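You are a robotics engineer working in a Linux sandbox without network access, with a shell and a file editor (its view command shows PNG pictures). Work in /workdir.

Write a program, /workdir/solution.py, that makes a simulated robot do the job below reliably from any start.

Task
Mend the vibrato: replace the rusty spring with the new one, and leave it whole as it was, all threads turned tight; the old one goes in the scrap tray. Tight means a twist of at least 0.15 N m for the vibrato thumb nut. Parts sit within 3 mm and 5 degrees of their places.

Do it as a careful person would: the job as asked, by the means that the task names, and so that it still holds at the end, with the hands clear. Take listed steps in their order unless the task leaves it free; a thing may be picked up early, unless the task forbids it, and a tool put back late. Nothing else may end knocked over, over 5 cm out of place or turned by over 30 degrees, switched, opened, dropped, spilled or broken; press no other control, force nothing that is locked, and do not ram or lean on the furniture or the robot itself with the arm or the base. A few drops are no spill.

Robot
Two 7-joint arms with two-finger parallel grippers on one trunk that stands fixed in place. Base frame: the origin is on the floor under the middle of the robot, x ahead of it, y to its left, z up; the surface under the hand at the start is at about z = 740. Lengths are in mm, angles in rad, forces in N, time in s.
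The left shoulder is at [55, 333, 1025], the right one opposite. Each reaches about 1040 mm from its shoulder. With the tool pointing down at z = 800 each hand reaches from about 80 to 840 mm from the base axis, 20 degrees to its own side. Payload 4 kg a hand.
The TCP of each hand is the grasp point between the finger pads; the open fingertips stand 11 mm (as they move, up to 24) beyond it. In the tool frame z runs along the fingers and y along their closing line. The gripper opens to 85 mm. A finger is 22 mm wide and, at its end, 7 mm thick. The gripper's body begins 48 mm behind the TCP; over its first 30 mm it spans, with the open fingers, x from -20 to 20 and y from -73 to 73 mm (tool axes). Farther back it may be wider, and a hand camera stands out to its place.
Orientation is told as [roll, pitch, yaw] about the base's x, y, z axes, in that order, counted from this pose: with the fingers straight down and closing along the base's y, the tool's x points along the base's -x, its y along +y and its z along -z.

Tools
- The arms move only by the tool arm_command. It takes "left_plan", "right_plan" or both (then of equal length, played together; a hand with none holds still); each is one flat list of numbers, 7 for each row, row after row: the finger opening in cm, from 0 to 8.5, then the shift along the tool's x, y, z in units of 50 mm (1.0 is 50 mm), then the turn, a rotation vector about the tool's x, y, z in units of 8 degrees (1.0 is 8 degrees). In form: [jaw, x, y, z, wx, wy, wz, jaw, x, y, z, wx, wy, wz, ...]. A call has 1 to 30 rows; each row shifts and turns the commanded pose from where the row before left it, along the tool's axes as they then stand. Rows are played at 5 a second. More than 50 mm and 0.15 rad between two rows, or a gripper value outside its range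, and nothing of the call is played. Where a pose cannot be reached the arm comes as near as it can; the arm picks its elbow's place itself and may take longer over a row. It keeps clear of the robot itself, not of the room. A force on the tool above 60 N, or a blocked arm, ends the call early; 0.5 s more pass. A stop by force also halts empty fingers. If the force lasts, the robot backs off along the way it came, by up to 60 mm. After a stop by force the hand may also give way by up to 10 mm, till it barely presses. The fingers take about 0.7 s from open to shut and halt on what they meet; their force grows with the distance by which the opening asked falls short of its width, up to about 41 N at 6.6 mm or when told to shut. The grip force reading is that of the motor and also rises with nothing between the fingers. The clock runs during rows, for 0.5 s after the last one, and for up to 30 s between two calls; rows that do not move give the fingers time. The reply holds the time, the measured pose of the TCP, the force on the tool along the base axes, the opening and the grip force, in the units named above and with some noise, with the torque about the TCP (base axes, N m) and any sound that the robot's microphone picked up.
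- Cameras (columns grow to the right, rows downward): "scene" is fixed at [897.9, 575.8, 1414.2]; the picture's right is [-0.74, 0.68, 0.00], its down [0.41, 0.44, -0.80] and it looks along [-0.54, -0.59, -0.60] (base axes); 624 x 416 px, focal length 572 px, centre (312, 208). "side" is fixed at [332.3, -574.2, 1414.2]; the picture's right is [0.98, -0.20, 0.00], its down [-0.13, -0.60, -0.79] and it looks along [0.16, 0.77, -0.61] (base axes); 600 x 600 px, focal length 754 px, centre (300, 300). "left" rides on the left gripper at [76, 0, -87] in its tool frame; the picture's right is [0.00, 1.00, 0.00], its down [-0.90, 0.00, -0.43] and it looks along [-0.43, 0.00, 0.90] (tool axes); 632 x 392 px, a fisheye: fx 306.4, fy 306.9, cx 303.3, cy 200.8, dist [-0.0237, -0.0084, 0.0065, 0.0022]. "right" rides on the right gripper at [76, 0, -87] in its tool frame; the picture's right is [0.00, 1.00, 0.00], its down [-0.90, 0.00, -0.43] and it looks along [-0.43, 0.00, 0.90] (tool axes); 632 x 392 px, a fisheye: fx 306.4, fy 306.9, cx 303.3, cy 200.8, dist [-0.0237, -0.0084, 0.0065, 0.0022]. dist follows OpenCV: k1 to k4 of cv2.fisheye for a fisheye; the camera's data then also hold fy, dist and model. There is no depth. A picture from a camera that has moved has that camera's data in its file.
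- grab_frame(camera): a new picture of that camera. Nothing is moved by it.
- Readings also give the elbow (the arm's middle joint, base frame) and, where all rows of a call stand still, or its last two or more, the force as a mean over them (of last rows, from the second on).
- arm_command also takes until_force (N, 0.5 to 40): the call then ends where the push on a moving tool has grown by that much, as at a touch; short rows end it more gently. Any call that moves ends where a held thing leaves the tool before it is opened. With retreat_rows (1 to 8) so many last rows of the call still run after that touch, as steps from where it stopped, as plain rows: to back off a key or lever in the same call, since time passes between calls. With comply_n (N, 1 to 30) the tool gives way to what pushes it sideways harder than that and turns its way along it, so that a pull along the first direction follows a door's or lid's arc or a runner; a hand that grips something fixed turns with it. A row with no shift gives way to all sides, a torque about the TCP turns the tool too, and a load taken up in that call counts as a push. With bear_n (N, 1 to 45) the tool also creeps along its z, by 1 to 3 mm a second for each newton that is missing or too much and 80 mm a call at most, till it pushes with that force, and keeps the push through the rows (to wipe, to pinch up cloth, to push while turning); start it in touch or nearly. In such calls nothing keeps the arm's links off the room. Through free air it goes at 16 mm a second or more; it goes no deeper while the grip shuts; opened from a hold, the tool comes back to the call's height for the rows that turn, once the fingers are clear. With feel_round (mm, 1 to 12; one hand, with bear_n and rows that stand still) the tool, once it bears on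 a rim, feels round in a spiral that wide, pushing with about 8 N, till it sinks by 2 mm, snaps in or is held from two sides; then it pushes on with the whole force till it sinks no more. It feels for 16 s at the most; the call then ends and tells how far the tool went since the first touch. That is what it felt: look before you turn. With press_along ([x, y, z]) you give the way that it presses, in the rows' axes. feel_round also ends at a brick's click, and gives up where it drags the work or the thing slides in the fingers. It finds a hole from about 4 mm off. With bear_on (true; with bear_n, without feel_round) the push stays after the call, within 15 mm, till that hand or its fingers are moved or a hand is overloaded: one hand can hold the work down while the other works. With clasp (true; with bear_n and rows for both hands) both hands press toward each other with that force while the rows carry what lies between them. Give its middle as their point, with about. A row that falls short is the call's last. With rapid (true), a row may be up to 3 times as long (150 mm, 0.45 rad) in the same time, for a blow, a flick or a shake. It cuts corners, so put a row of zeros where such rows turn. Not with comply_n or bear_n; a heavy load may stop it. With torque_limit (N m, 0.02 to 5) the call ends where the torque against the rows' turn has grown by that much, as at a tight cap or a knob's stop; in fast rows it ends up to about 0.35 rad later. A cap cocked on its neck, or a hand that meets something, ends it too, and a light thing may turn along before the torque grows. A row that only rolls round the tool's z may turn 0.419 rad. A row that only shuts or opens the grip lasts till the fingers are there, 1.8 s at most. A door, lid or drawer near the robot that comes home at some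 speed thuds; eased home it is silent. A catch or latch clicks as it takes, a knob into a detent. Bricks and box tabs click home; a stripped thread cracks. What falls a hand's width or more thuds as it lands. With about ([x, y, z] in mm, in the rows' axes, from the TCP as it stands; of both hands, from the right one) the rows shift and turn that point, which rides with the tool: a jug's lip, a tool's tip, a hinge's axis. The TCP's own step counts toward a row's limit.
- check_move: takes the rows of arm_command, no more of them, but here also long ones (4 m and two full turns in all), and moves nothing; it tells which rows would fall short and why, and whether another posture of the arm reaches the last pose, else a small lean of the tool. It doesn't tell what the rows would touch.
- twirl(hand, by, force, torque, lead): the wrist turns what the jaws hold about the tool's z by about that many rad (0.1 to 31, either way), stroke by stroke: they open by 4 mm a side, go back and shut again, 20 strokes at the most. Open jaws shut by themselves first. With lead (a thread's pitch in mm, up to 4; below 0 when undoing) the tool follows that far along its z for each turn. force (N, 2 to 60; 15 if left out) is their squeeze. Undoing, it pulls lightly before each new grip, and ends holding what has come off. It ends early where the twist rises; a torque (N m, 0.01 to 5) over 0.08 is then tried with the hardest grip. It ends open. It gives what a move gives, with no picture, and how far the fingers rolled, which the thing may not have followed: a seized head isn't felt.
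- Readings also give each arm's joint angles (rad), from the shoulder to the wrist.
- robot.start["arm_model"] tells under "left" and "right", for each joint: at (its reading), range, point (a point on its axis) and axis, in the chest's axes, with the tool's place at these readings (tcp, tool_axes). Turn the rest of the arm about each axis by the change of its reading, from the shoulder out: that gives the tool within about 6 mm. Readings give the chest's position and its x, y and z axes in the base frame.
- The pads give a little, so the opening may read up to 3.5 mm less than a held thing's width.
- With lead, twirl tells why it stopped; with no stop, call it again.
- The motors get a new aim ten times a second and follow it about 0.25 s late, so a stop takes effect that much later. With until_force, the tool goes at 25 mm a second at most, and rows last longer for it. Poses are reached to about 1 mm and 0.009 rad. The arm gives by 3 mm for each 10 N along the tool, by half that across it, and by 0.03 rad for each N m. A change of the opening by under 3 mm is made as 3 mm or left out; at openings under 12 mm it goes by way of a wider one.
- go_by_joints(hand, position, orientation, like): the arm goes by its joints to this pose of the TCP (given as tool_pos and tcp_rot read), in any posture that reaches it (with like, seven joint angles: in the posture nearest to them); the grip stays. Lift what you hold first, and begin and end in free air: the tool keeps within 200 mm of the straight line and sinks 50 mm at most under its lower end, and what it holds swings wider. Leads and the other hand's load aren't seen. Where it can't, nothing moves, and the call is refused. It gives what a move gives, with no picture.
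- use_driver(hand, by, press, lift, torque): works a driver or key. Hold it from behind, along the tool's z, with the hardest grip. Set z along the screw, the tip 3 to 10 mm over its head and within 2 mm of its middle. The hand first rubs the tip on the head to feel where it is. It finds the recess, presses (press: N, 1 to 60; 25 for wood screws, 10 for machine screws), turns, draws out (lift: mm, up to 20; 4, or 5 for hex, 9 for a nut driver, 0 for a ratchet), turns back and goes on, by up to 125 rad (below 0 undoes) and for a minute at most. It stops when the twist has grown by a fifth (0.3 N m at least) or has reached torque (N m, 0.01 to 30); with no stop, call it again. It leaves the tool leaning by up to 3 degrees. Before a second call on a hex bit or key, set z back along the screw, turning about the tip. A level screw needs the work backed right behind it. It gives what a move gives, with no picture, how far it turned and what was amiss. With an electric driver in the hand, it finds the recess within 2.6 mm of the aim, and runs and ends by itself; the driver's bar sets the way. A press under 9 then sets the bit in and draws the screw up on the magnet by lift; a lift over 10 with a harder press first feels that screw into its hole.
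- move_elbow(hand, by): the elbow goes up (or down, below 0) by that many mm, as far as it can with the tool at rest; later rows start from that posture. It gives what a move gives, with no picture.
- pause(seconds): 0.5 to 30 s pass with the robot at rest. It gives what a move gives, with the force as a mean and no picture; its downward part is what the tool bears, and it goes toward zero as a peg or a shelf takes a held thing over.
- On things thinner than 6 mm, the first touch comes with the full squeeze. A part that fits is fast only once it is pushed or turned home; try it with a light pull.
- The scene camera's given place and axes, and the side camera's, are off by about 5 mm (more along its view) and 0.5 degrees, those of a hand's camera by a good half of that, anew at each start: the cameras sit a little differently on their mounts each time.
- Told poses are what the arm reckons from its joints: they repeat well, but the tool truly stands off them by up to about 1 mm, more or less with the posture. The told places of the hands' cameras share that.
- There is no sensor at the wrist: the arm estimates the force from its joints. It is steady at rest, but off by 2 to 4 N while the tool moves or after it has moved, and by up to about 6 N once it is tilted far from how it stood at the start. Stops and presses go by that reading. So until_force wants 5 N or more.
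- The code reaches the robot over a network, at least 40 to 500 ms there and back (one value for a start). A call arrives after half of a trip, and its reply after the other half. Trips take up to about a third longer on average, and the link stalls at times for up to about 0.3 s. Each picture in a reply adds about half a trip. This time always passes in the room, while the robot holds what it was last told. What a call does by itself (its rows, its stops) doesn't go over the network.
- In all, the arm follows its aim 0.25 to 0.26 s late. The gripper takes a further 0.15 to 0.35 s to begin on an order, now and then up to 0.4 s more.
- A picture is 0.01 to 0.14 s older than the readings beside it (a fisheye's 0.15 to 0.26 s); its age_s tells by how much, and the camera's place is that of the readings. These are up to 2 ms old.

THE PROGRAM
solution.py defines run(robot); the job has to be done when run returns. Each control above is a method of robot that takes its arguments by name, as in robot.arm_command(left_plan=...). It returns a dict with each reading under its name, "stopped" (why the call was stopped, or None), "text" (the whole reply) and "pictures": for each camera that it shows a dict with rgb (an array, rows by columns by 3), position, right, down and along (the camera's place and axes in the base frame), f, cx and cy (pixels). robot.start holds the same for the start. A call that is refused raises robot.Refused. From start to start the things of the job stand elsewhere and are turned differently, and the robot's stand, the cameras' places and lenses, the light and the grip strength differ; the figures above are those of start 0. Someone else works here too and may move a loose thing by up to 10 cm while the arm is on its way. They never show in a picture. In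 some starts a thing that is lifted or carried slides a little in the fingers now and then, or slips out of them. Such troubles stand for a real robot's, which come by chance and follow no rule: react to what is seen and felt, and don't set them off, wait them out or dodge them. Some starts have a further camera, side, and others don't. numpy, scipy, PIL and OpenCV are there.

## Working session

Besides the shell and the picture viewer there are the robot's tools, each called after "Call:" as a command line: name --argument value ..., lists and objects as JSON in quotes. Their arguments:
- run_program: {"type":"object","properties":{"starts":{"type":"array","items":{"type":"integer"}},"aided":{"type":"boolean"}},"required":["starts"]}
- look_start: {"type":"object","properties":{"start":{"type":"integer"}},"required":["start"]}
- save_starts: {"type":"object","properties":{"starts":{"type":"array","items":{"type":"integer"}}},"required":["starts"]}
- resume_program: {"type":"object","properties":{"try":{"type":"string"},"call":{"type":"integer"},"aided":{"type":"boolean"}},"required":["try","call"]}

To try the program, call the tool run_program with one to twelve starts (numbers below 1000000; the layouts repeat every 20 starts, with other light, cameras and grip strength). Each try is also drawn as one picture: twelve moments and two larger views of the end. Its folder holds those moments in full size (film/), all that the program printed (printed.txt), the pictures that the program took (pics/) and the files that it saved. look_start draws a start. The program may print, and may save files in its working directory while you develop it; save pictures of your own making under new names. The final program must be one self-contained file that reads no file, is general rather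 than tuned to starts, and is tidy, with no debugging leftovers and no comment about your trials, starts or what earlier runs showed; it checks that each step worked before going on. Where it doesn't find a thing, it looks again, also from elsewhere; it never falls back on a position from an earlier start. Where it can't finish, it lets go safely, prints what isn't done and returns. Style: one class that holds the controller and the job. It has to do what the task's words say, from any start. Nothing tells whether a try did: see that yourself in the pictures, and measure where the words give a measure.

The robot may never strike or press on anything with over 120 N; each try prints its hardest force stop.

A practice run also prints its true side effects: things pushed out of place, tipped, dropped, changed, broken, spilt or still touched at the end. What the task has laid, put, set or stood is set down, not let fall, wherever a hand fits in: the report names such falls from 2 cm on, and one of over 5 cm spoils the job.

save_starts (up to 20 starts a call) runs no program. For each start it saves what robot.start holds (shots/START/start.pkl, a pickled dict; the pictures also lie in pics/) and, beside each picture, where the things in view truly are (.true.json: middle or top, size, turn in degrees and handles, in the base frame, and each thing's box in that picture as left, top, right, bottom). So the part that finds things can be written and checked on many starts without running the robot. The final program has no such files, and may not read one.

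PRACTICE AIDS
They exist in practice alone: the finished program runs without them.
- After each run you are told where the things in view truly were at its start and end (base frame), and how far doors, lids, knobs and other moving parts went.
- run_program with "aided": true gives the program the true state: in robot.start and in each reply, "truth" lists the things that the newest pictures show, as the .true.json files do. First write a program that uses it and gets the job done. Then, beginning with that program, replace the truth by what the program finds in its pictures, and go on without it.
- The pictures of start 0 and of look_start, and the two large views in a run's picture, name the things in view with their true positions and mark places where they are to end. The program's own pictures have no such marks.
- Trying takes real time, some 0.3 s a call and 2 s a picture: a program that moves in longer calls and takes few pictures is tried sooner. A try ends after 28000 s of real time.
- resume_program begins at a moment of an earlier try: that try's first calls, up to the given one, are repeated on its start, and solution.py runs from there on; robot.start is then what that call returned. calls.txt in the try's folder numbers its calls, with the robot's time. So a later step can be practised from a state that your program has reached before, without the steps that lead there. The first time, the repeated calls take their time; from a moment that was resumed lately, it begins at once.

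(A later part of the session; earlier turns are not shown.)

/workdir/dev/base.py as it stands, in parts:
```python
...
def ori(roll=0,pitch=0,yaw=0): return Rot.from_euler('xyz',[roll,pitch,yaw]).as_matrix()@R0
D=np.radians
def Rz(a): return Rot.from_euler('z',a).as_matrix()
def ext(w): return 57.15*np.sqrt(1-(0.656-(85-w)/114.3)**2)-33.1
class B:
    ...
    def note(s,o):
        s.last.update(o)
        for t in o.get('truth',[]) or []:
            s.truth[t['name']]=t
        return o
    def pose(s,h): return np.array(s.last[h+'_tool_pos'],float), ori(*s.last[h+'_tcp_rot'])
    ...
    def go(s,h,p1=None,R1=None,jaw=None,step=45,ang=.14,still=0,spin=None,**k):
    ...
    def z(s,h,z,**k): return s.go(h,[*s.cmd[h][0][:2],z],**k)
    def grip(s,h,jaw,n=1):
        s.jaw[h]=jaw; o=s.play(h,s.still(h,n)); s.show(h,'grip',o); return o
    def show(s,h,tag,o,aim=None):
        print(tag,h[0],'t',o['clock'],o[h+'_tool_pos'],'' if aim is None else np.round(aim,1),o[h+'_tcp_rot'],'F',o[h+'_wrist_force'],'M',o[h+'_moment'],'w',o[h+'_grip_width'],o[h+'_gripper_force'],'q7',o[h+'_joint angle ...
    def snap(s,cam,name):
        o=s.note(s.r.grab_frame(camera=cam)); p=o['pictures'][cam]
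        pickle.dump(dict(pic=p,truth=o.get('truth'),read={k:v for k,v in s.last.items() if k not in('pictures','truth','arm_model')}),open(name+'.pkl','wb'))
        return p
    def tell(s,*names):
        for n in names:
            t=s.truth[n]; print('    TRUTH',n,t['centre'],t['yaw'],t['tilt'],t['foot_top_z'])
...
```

View /tmp/a.png

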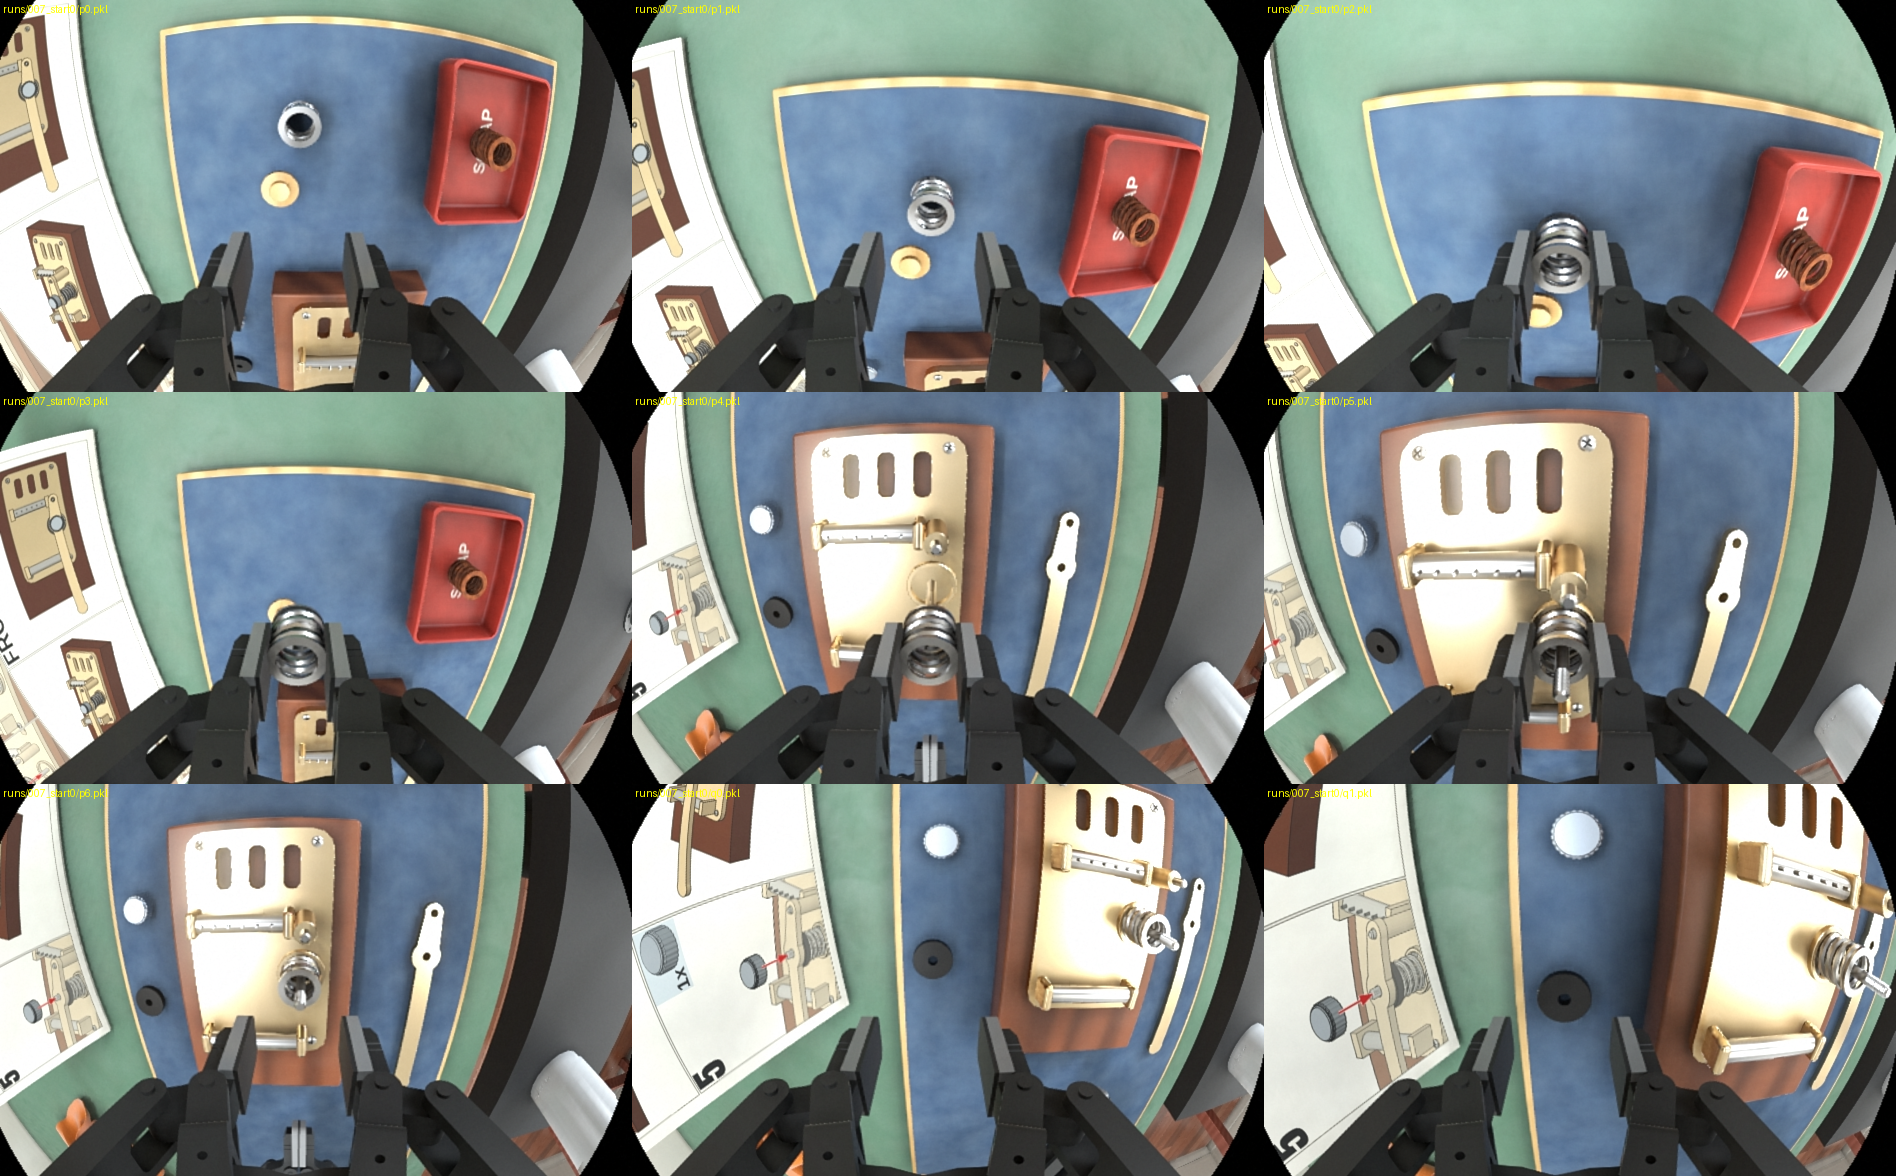

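View /tmp/b.png

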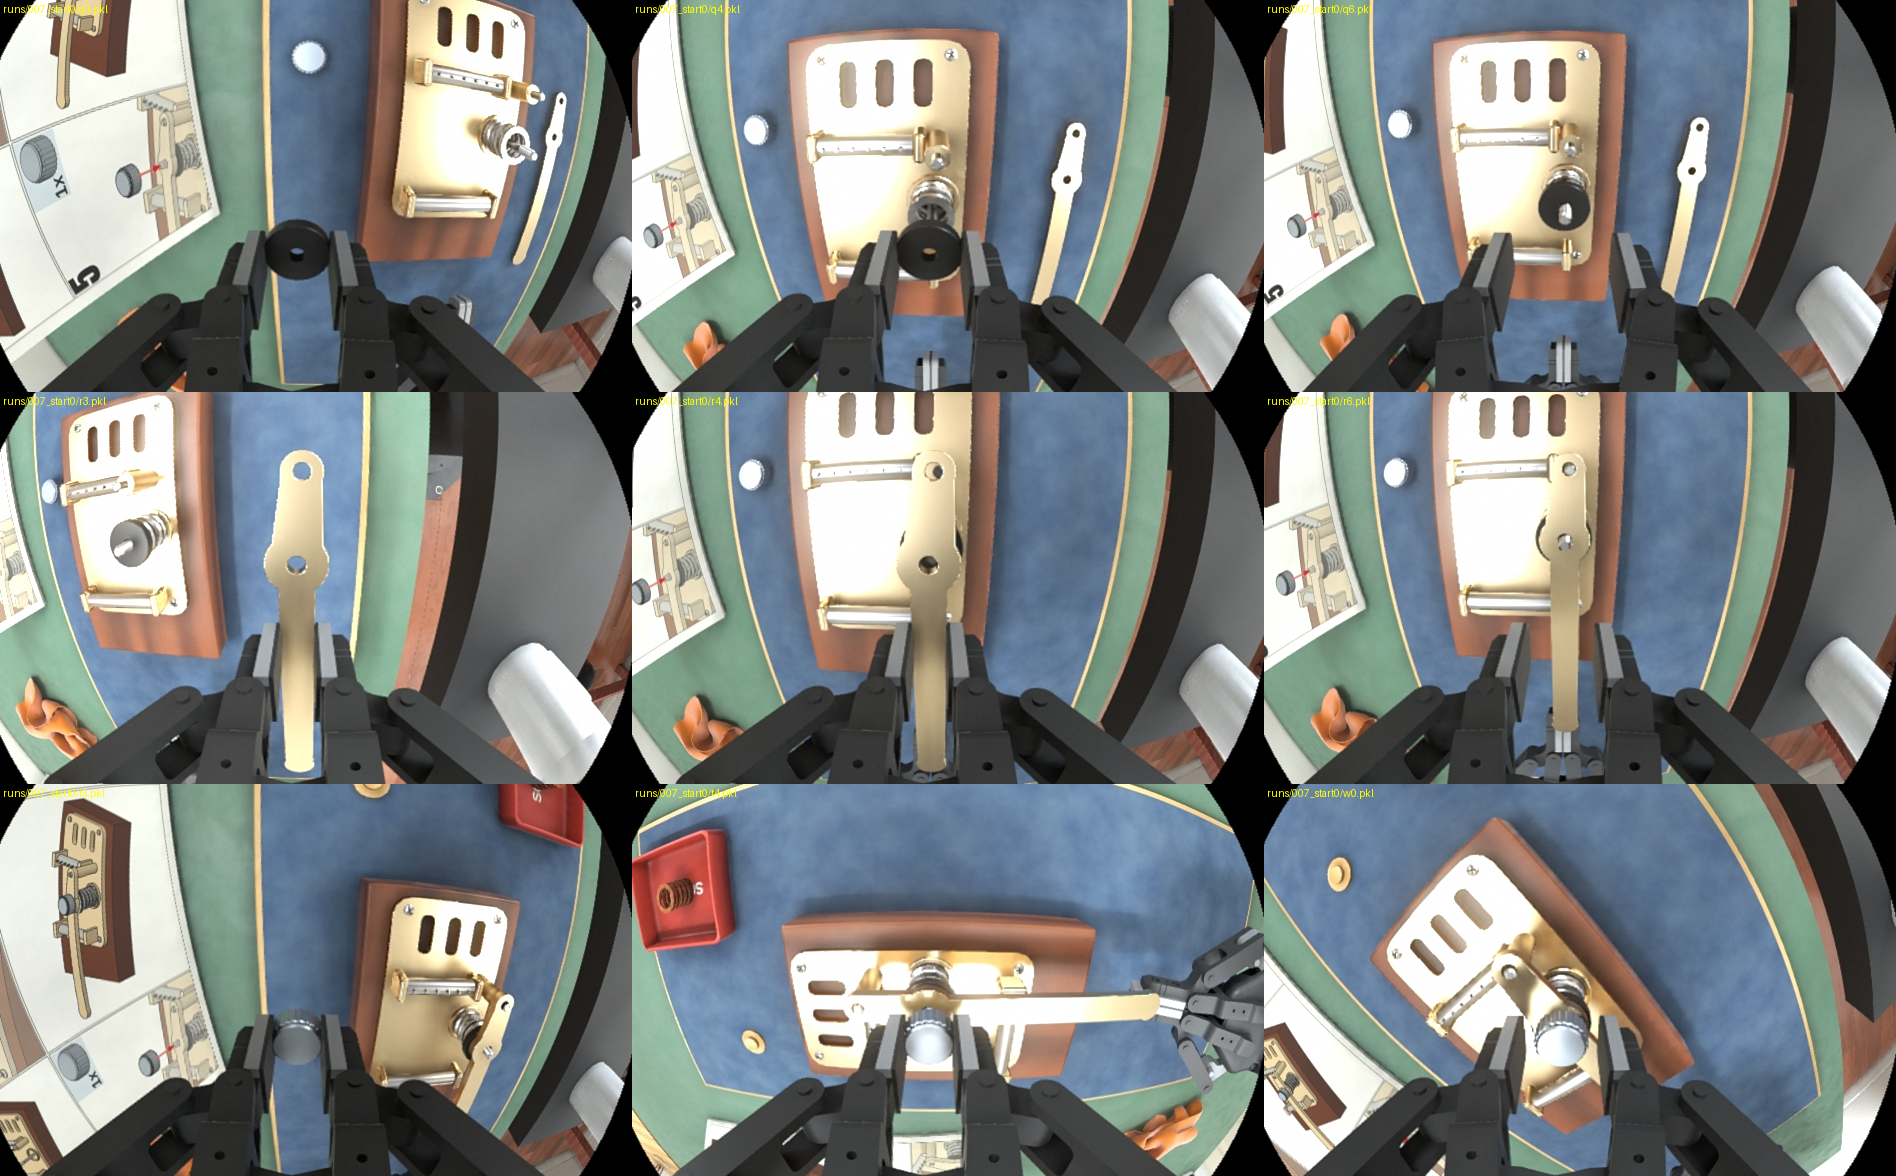

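View /tmp/c.png

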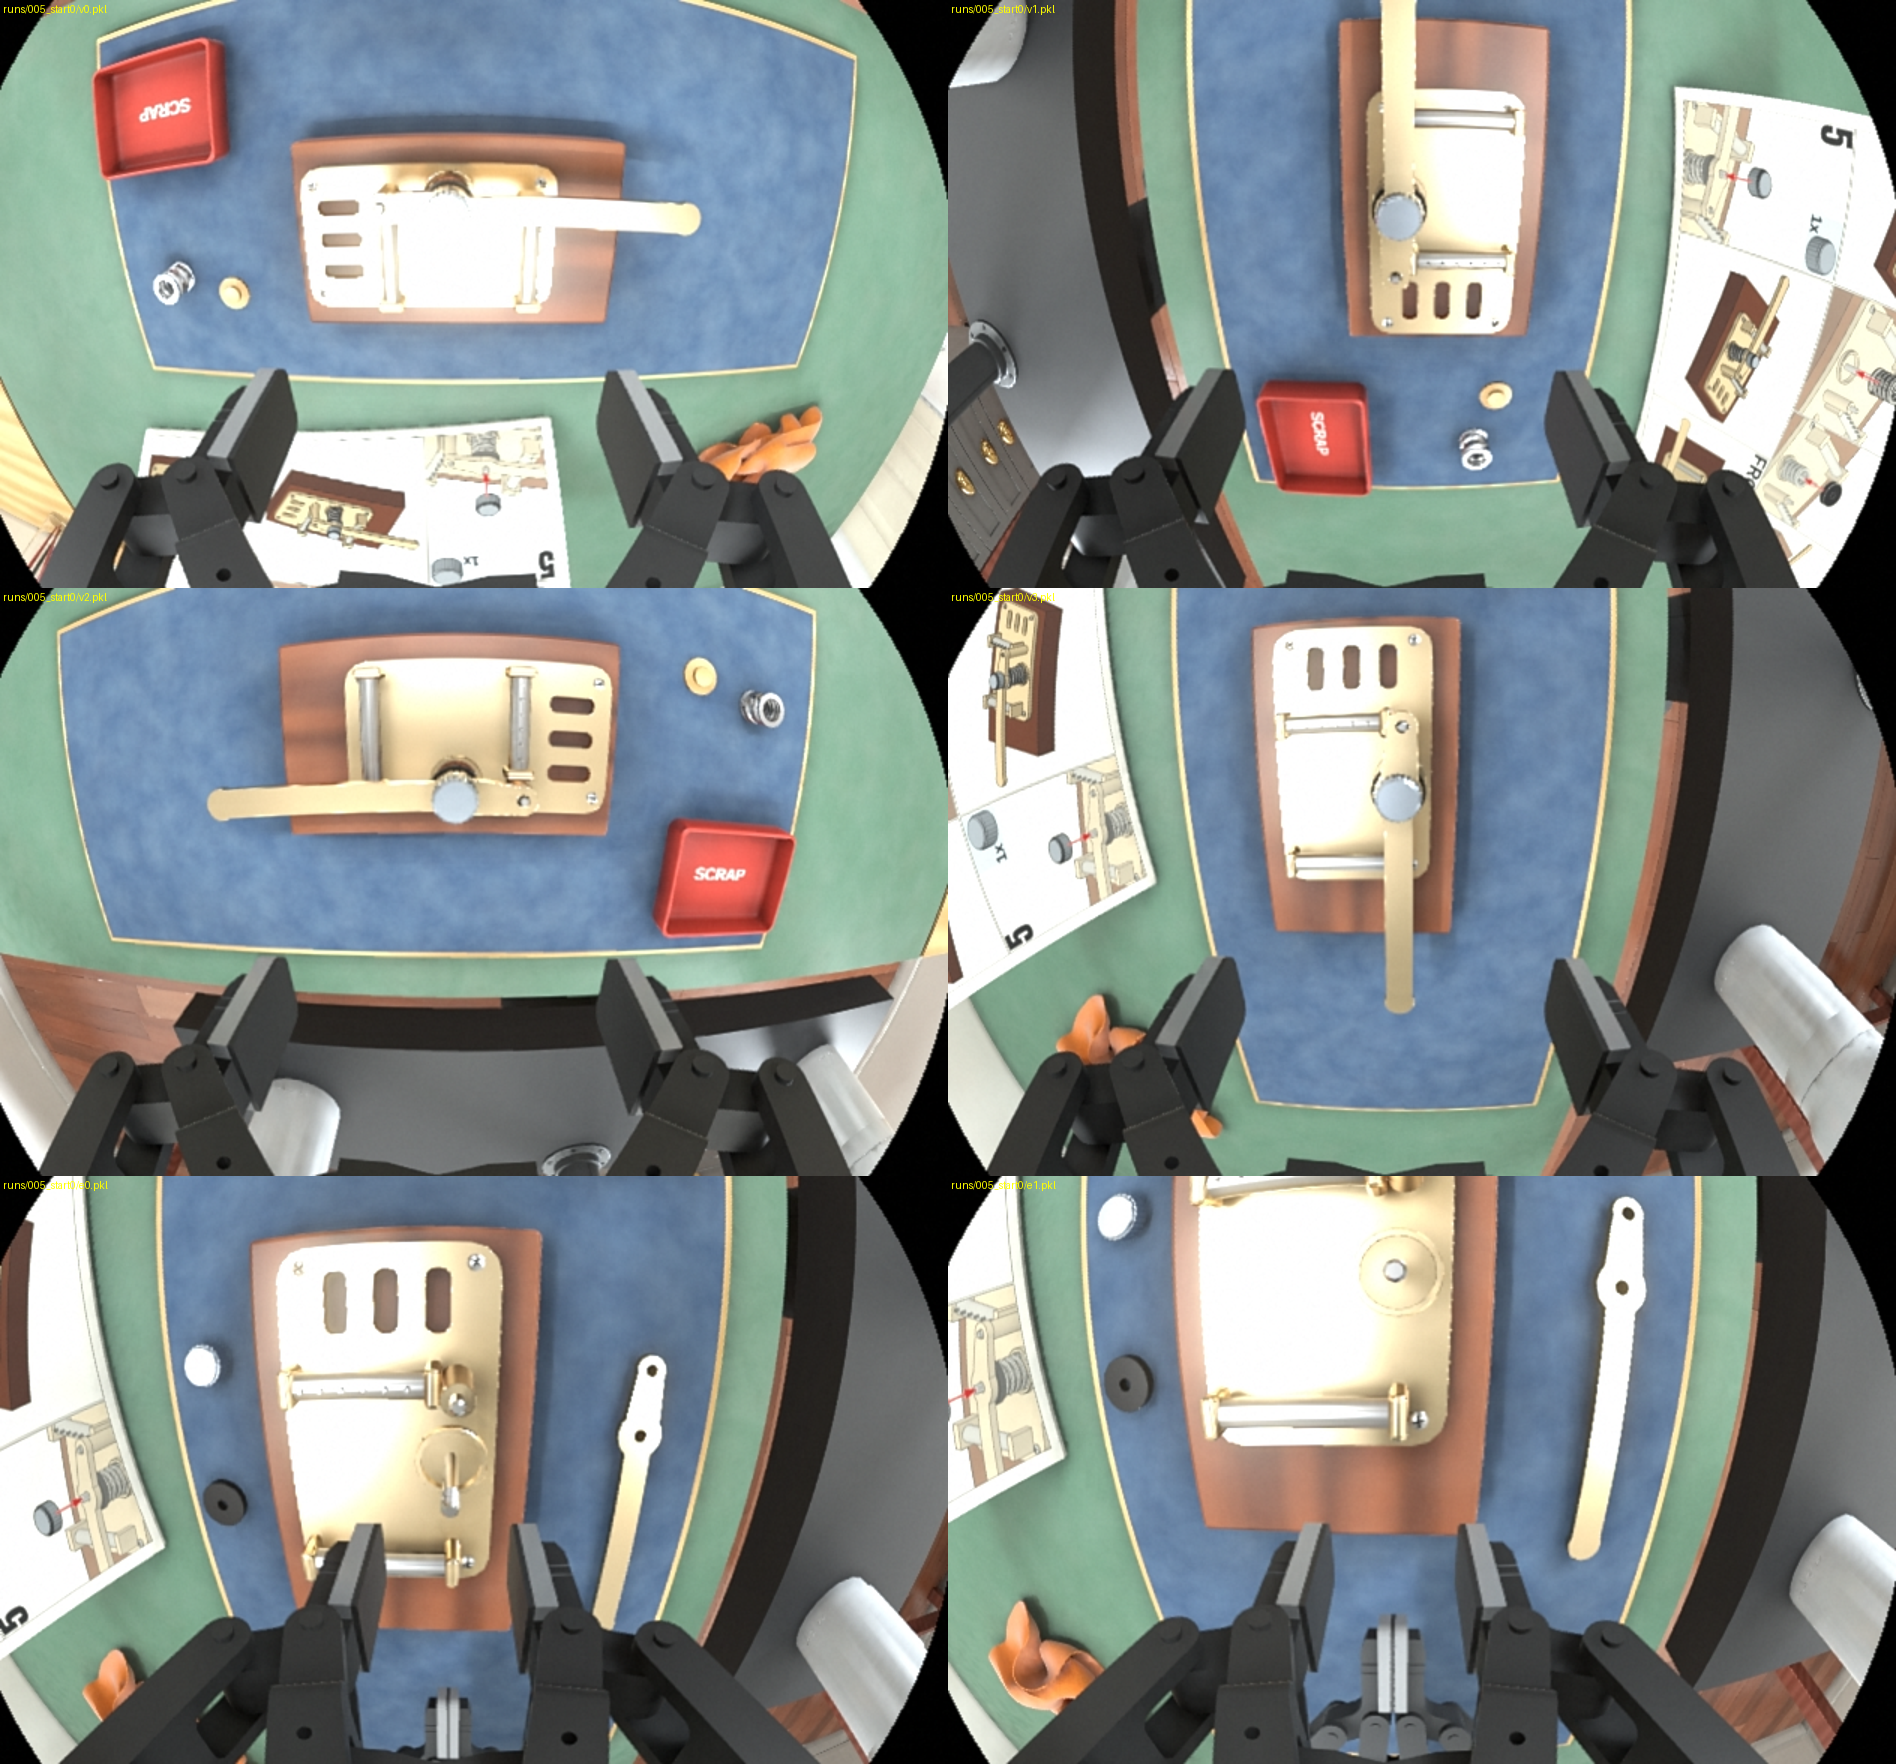

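```bash
cd /workdir; cat > dev/e6.py <<'E'
def run(robot):
    b=B(robot); T=b.truth; h='right'
    b.jaw[h]=32
    for i in range(3):
        o=b.note(robot.twirl(hand=h,by=12,force=20,lead=1.0,torque=0.25)); b.show(h,'twirl',o); print(o['stopped']); print(o['text'][:300]); print(o['text'][-200:])
        b.snap(h,f'w{i}'); print(T['vibrato thumb nut']); b.tell('vibrato handle','spring vibrato')
    b.cmd[h]=b.pose(h); b.cmd['left']=b.pose('left'); b.jaw['left']=0
    b.z(h,900)
    p=b.cmd['left'][0]
    b.go('left',p+[0,0,-8]); b.go('left',p+[0,60,0]); b.go('left',p+[0,80,80])
    b.snap(h,'x0'); print(T)
E
cat dev/base.py dev/e6.py > solution.py
```

```text
(no output)
```

Call:
resume_program --try "007_start0" --call 221 --aided true

```text
start 0: the program ran to its end; ended at 493 s after 11 calls; force stops 0; side effects: none; picture: runs/008_start0/film.png
truly, at the start (base frame, mm): spring middle [482.0, -58.0, 766.0], turned 78.0 degrees; spring cap middle [420.0, 155.0, 818.0], turned -90.0 degrees; vibrato handle middle [420.0, 203.0, 824.0], turned -90.0 degrees; vibrato thumb nut middle [420.0, 155.0, 833.0], turned -90.0 degrees; rusty spring middle [420.0, 155.0, 802.0], turned -90.0 degrees; scrap tray top [351.0, -50.0, 757.0], turned -90.0 degrees; vibrato leaflet middle [735.0, 41.0, 873.0], turned -84.0 degrees; red scrap dish middle [351.0, -50.0, 766.0], turned -90.0 degrees; spring vibrato middle [446.0, 160.0, 793.0], turned -90.0 degrees; vibrato work board middle [426.0, 185.0, 750.0], turned -90.0 degrees
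truly, at the end (base frame, mm): spring middle [419.0, 155.0, 802.0], turned 77.0 degrees; spring cap middle [419.0, 156.0, 818.0], turned -91.0 degrees; vibrato handle middle [418.0, 203.0, 824.0], turned -90.0 degrees; vibrato thumb nut middle [419.0, 156.0, 833.0], turned -4.0 degrees; rusty spring middle [351.0, -49.0, 770.0], turned -91.0 degrees; scrap tray top [351.0, -50.0, 757.0], turned -90.0 degrees; spring vibrato middle [445.0, 161.0, 793.0], turned -91.0 degrees; vibrato work board middle [426.0, 185.0, 750.0], turned -90.0 degrees; red scrap dish middle [351.0, -50.0, 766.0], turned -90.0 degrees; vibrato leaflet middle [735.0, 41.0, 873.0], turned -84.0 degrees; flannel middle [715.0, 483.0, 760.0], its own corners [[710.0, 586.0, 741.0], [649.0, 476.0, 742.0], [720.0, 359.0, 754.0], [785.0, 580.0, 741.0]], 30% lying open
g vibrato [445.0, 161.0, 793.0] -91.0 0 [753.0, 834.0]
go r t 489.6 [418.8, 154.8, 899.7] [419.  155.3 900. ] [0.003, 0.009, 1.738] F [-0.3, 0.8, -1.2] M [-0.16, 0.03, 0.12] w 31.9 0.0 q7 -2.175  []
go l t 490.5 [420.1, 305.6, 806.7] [420.4 306.1 806.2] [-0.002, 1.133, 1.569] F [1.6, 1.1, 0.4] M [-0.05, 0.03, -0.13] w 0.0 32.7 q7 1.813  []
go l t 491.6 [420.0, 367.1, 815.5] [420.4 366.1 814.2] [-0.007, 1.131, 1.566] F [2.2, -1.1, -2.6] M [-0.1, 0.02, -0.18] w 0.0 32.3 q7 1.864  []
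go l t 492.8 [420.1, 386.4, 895.0] [420.4 386.1 894.2] [-0.003, 1.129, 1.567] F [1.4, -2.6, -2.6] M [-0.11, 0.03, -0.18] w 0.0 32.7 q7 1.806  []
{'spring': {'name': 'spring', 'centre': [419.0, 155.0, 802.0], 'size': [24.0, 24.0, 26.0], 'yaw': 77.0, 'tilt': 0, 'foot_top_z': [789.0, 815.0]}, 'spring cap': {'name': 'spring cap', 'centre': [419.0, 156.0, 818.0], 'size': [28.0, 28.0, 6.0], 'yaw': -91.0, 'tilt': 0, 'foot_top_z': [815.0, 821.0]}, 'vibrato handle': {'name': 'vibrato handle', 'centre': [418.0, 203.0, 824.0], 'size': [178.0, 24.0, 6.0], 'yaw': -90.0, 'tilt': 0, 'foot_top_z': [820.0, 827.0]}, 'vibrato thumb nut': {'name': 'vibrato thumb nut', 'centre': [419.0, 156.0, 833.0], 'size': [22.0, 22.0, 12.0], 'yaw': -4.0, 'tilt': 0, 'foot_top_z': [827.0, 839.0]}, 'rusty spring': {'name': 'rusty spring', 'centre': [351.0, -49.0, 770.0], 'size': [24.0, 24.0, 26.0], 'yaw': -91.0, 'tilt': 0, 'foot_top_z': [757.0, 783.0]}, 'scrap tray': {'name': 'scrap tray', 'top': [351.0, -50.0, 757.0], 'size': [96.0, 72.0], 'yaw': -90.0}, 'spring vibrato': {'name': 'spring vibrato', 'centre': [445.0, 161.0, 793.0], 'size': [200.0, 120.0, 81.0], 'yaw': -91.0, 'tilt': 0, 'foot_top_z': [753.0, 834.0]}, 'vibrato work board': {'name': 'vibrato work board', 'centre': [426.0, 185.0, 750.0], 'size': [620.0, 300.0, 20.0], 'yaw': -90.0, 'tilt': 0, 'foot_top_z': [740.0, 760.0]}, 'red scrap dish': {'name': 'red scrap dish', 'centre': [351.0, -50.0, 766.0], 'size': [110.0, 85.0, 26.0], 'yaw': -90.0, 'tilt': 0, 'foot_top_z': [753.0, 779.0]}, 'vibrato leaflet': {'name': 'vibrato leaflet', 'centre': [735.0, 41.0, 873.0], 'size': [420.0, 193.0, 265.0], 'yaw': -84.0, 'tilt': 0, 'foot_top_z': [740.0, 1005.0]}, 'flannel': {'name': 'flannel', 'centre': [715.0, 483.0, 760.0], 'corners': [[638.0, 564.0, 758.0], [720.0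, 359.0, 754.0], [829.0, 444.0, 766.0], [785.0, 580.0, 741.0]], 'top_z': 796.0, 'own_corners': [[710.0, 586.0, 741.0], [649.0, 476.0, 742.0], [720.0, 359.0, 754.0], [785.0, 580.0, 741.0]], 'lies_open': 0.3}}
```

```bash
cd /workdir; cat runs/008_start0/printed.txt | cut -c1-420 | head -70
```

```text
twirl r t 464.9 [419.0, 155.1, 851.9]  [0.005, 0.007, 1.754] F [0.2, 0.4, -0.5] M [-0.19, 0.05, 0.08] w 31.2 0.0 q7 -2.145 the twist at the wrist rose to the torque asked for [('fingers rolled', 6.056), ('strokes', 5)]
the twist at the wrist rose to the torque asked for
clock: 464.9
left_tool_pos: [420.5, 306.1, 814.2]
left_tcp_rot: [-0.002, 1.131, 1.567]
left_wrist_force: [3.0, 0.8, -2.5]
left_mean force: [2.98, 0.72, -2.5]
left_moment: [-0.18, -0.02, -0.15]
left_grip_width: 0.0
left_gripper_force: 30.7
left_joint angles: [-1.276, 1.47, -1.145, 1.829, 0.25, 0.93, 

chest position: [0.0, 0.0, 1024.7]
chest axes: [[1.0, 0.0, -0.0001], [0.0, 1.0, 0.0], [0.0001, 0.0, 1.0]]
fingers rolled: 6.056
strokes: 5
stopped: the twist at the wrist rose to the torque asked for
{'name': 'vibrato thumb nut', 'centre': [419.0, 156.0, 833.0], 'size': [22.0, 22.0, 12.0], 'yaw': -3.0, 'tilt': 0, 'foot_top_z': [827.0, 839.0]}
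    TRUTH vibrato handle [418.0, 203.0, 823.0] -90.0 0 [820.0, 827.0]
    TRUTH spring vibrato [445.0, 161.0, 793.0] -91.0 0 [753.0, 834.0]
twirl r t 476.7 [419.0, 155.2, 852.0]  [0.005, 0.009, 1.747] F [0.2, 1.0, -0.3] M [-0.11, -0.02, 0.02] w 31.9 0.0 q7 -2.154 the twist at the wrist rose to the torque asked for [('fingers rolled', 0.017), ('strokes', 2)]
the twist at the wrist rose to the torque asked for
clock: 476.7
left_tool_pos: [420.4, 306.1, 814.2]
left_tcp_rot: [-0.002, 1.131, 1.567]
left_wrist_force: [2.7, 0.8, -2.4]
left_mean force: [2.71, 0.85, -2.43]
left_moment: [-0.17, -0.02, -0.14]
left_grip_width: 0.0
left_gripper_force: 30.7
left_joint angles: [-1.276, 1.47, -1.145, 1.829, 0.25, 0.93,
290.9]
chest position: [-0.1, 0.0, 1024.7]
chest axes: [[1.0, 0.0, 0.0], [0.0, 1.0, 0.0], [0.0, 0.0, 1.0]]
fingers rolled: 0.017
strokes: 2
stopped: the twist at the wrist rose to the torque asked for
{'name': 'vibrato thumb nut', 'centre': [419.0, 156.0, 833.0], 'size': [22.0, 22.0, 12.0], 'yaw': -4.0, 'tilt': 0, 'foot_top_z': [827.0, 839.0]}
    TRUTH vibrato handle [418.0, 203.0, 823.0] -90.0 0 [820.0, 827.0]
    TRUTH spring vibrato [445.0, 161.0, 793.0] -91.0 0 [753.0, 834.0]
twirl r t 488.2 [419.0, 155.3, 852.0]  [0.003, 0.009, 1.738] F [-0.7, 1.0, -0.5] M [-0.12, -0.12, 0.13] w 31.9 0.0 q7 -2.161 the twist at the wrist rose to the torque asked for [('fingers rolled', 0.017), ('strokes', 2)]
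the twist at the wrist rose to the torque asked for
clock: 488.2
left_tool_pos: [420.4, 306.1, 814.2]
left_tcp_rot: [-0.002, 1.131, 1.567]
left_wrist_force: [2.6, 1.0, -2.4]
left_mean force: [2.64, 0.95, -2.43]
left_moment: [-0.17, -0.02, -0.13]
left_grip_width: 0.0
left_gripper_force: 30.9
left_joint angles: [-1.276, 1.47, -1.145, 1.829, 0.25, 0.93,
291.0]
chest position: [-0.1, 0.0, 1024.7]
chest axes: [[1.0, 0.0, 0.0], [0.0, 1.0, 0.0], [0.0, 0.0, 1.0]]
fingers rolled: 0.017
strokes: 2
stopped: the twist at the wrist rose to the torque asked for
{'name': 'vibrato thumb nut', 'centre': [419.0, 156.0, 833.0], 'size': [22.0, 22.0, 12.0], 'yaw': -4.0, 'tilt': 0, 'foot_top_z': [827.0, 839.0]}
    TRUTH vibrato handle [418.0, 203.0, 823.0] -90.0 0 [820.0, 827.0]
    TRUTH spring vibrato [445.0, 161.0, 793.0] -91.0 0 [753.0, 834.0]
go r t 489.6 [418.8, 154.8, 899.7] [419.  155.3 900. ] [0.003, 0.009, 1.738] F [-0.3, 0.8, -1.2] M [-0.16, 0.03, 0.12] w 31.9 0.0 q7 -2.175  []
go l t 490.5 [420.1, 305.6, 806.7] [420.4 306.1 806.2] [-0.002, 1.133, 1.569] F [1.6, 1.1, 0.4] M [-0.05, 0.03, -0.13] w 0.0 32.7 q7 1.813  []
go l t 491.6 [420.0, 367.1, 815.5] [420.4 366.1 814.2] [-0.007, 1.131, 1.566] F [2.2, -1.1, -2.6] M [-0.1, 0.02, -0.18] w 0.0 32.3 q7 1.864  []
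go l t 492.8 [420.1, 386.4, 895.0] [420.4 386.1 894.2] [-0.003, 1.129, 1.567] F [1.4, -2.6, -2.6] M [-0.11, 0.03, -0.18] w 0.0 32.7 q7 1.806  []
{'spring': {'name': 'spring', 'centre': [419.0, 155.0, 802.0], 'size': [24.0, 24.0, 26.0], 'yaw': 77.0, 'tilt': 0, 'foot_top_z': [789.0, 815.0]}, 'spring cap': {'name': 'spring cap', 'centre': [419.0, 156.0, 818.0], 'size': [28.0, 28.0, 6.0], 'yaw': -91.0, 'tilt': 0, 'foot_top_z': [815.0, 821.0]}, 'vibrato handle': {'name': 'vibrato handle', 'centre': [418.0, 203.0, 824.0], 'size': [178.0, 24.0, 6.0], 'yaw': -90.0, '
```

```bash
cd /workdir; cat > dev/e7.py <<'E'
def boxd(p,c,size,yaw):
    q=np.abs((np.atleast_2d(p)[:,:2]-np.array(c)[:2])@Rz(D(yaw))[:2,:2])-np.array(size[:2])/2
    return np.linalg.norm(np.maximum(q,0),axis=1)+np.minimum(q.max(1),0)
def run(robot):
    b=B(robot); T=b.truth
    S=np.array(T['vibrato thumb nut']['centre'])*[1,1,0]
    P=lambda x,y,z:S+[x,y,z]
    h='right'
    b.go('left',P(0,330,1000),ori(0,0,D(90)),jaw=0)
    b.go(h,P(25,10,910),ori(),still=1); b.snap(h,'v0'); b.tell('spring','red scrap dish','spring vibrato')
    for i,o in enumerate([(25,-20),(0,10),(10,20)]):
        b.go(h,P(*o,910),spin=-np.pi/2,still=1); b.snap(h,f'v{i+1}')
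    b.go(h,P(25,-120,930),still=1); b.snap(h,'v4'); b.tell('spring','red scrap dish','spring vibrato')
    sp=T['spring']; c=np.array(sp['centre'])
    def clear(a):
        R=ori(0,0,a); pts=np.array([c+R@[x,y,0] for x in(-11,11) for y in(-32,-18,18,32)])
        obs=['spring vibrato','red scrap dish']+(['vibrato work board'] if c[2]<760 else [])
        return min(8,min(boxd(pts,T[n]['centre'],T[n]['size'],T[n]['yaw']).min() for n in obs))
    a=max(D(np.arange(-270,1,15)),key=lambda a:clear(a)-.1*abs(a+D(270)))
    print('yaw',np.degrees(a),clear(a))
    b.go(h,[*c[:2],900],spin=a+D(270) if a>D(-269) else None,jaw=38,still=1); b.snap(h,'p0'); b.tell('spring')
    c=np.array(T['spring']['centre']); b.go(h,[*c[:2],830],still=1); b.snap(h,'p1'); b.tell('spring')
    if T['spring']['tilt']>20:
        for i in range(3):
            b.z(h,860); b.go(h,spin=(1 if a<D(-135) else -1)*np.pi/4,still=1); b.snap(h,f'y{i}')
        print(T['spring']); return
    c=np.array(T['spring']['centre']); b.go(h,[*c[:2],830]); zg=max(c[2]-4,755)+ext(24)
    b.z(h,zg,still=1,until_force=10); b.snap(h,'p2'); b.tell('spring'); b.grip(h,16); b.snap(h,'p3')
    for i in range(3):
        b.z(h,890,still=1); b.snap(h,f'q{i}a'); b.tell('spring')
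        b.go(h,P(0,0,890),still=1); b.snap(h,f'q{i}b'); b.tell('spring')
        b.go(h,P(0,60,890),still=1); b.go(h,[*c[:2],890],still=1); b.snap(h,f'q{i}c'); b.tell('spring')
        if b.last['right_grip_width']<20: break
        b.z(h,zg+12)
    b.z(h,zg+12); b.z(h,zg-3,step=2,until_force=5); b.grip(h,38); b.z(h,880,still=1); b.snap(h,'r0'); b.tell('spring')
    t=T['red scrap dish']['centre']; b.go(h,[*t[:2],880],still=1); b.snap(h,'t0'); b.tell('red scrap dish','spring vibrato')
E
cat dev/base.py dev/e7.py > solution.py
```

```text
(no output)
```

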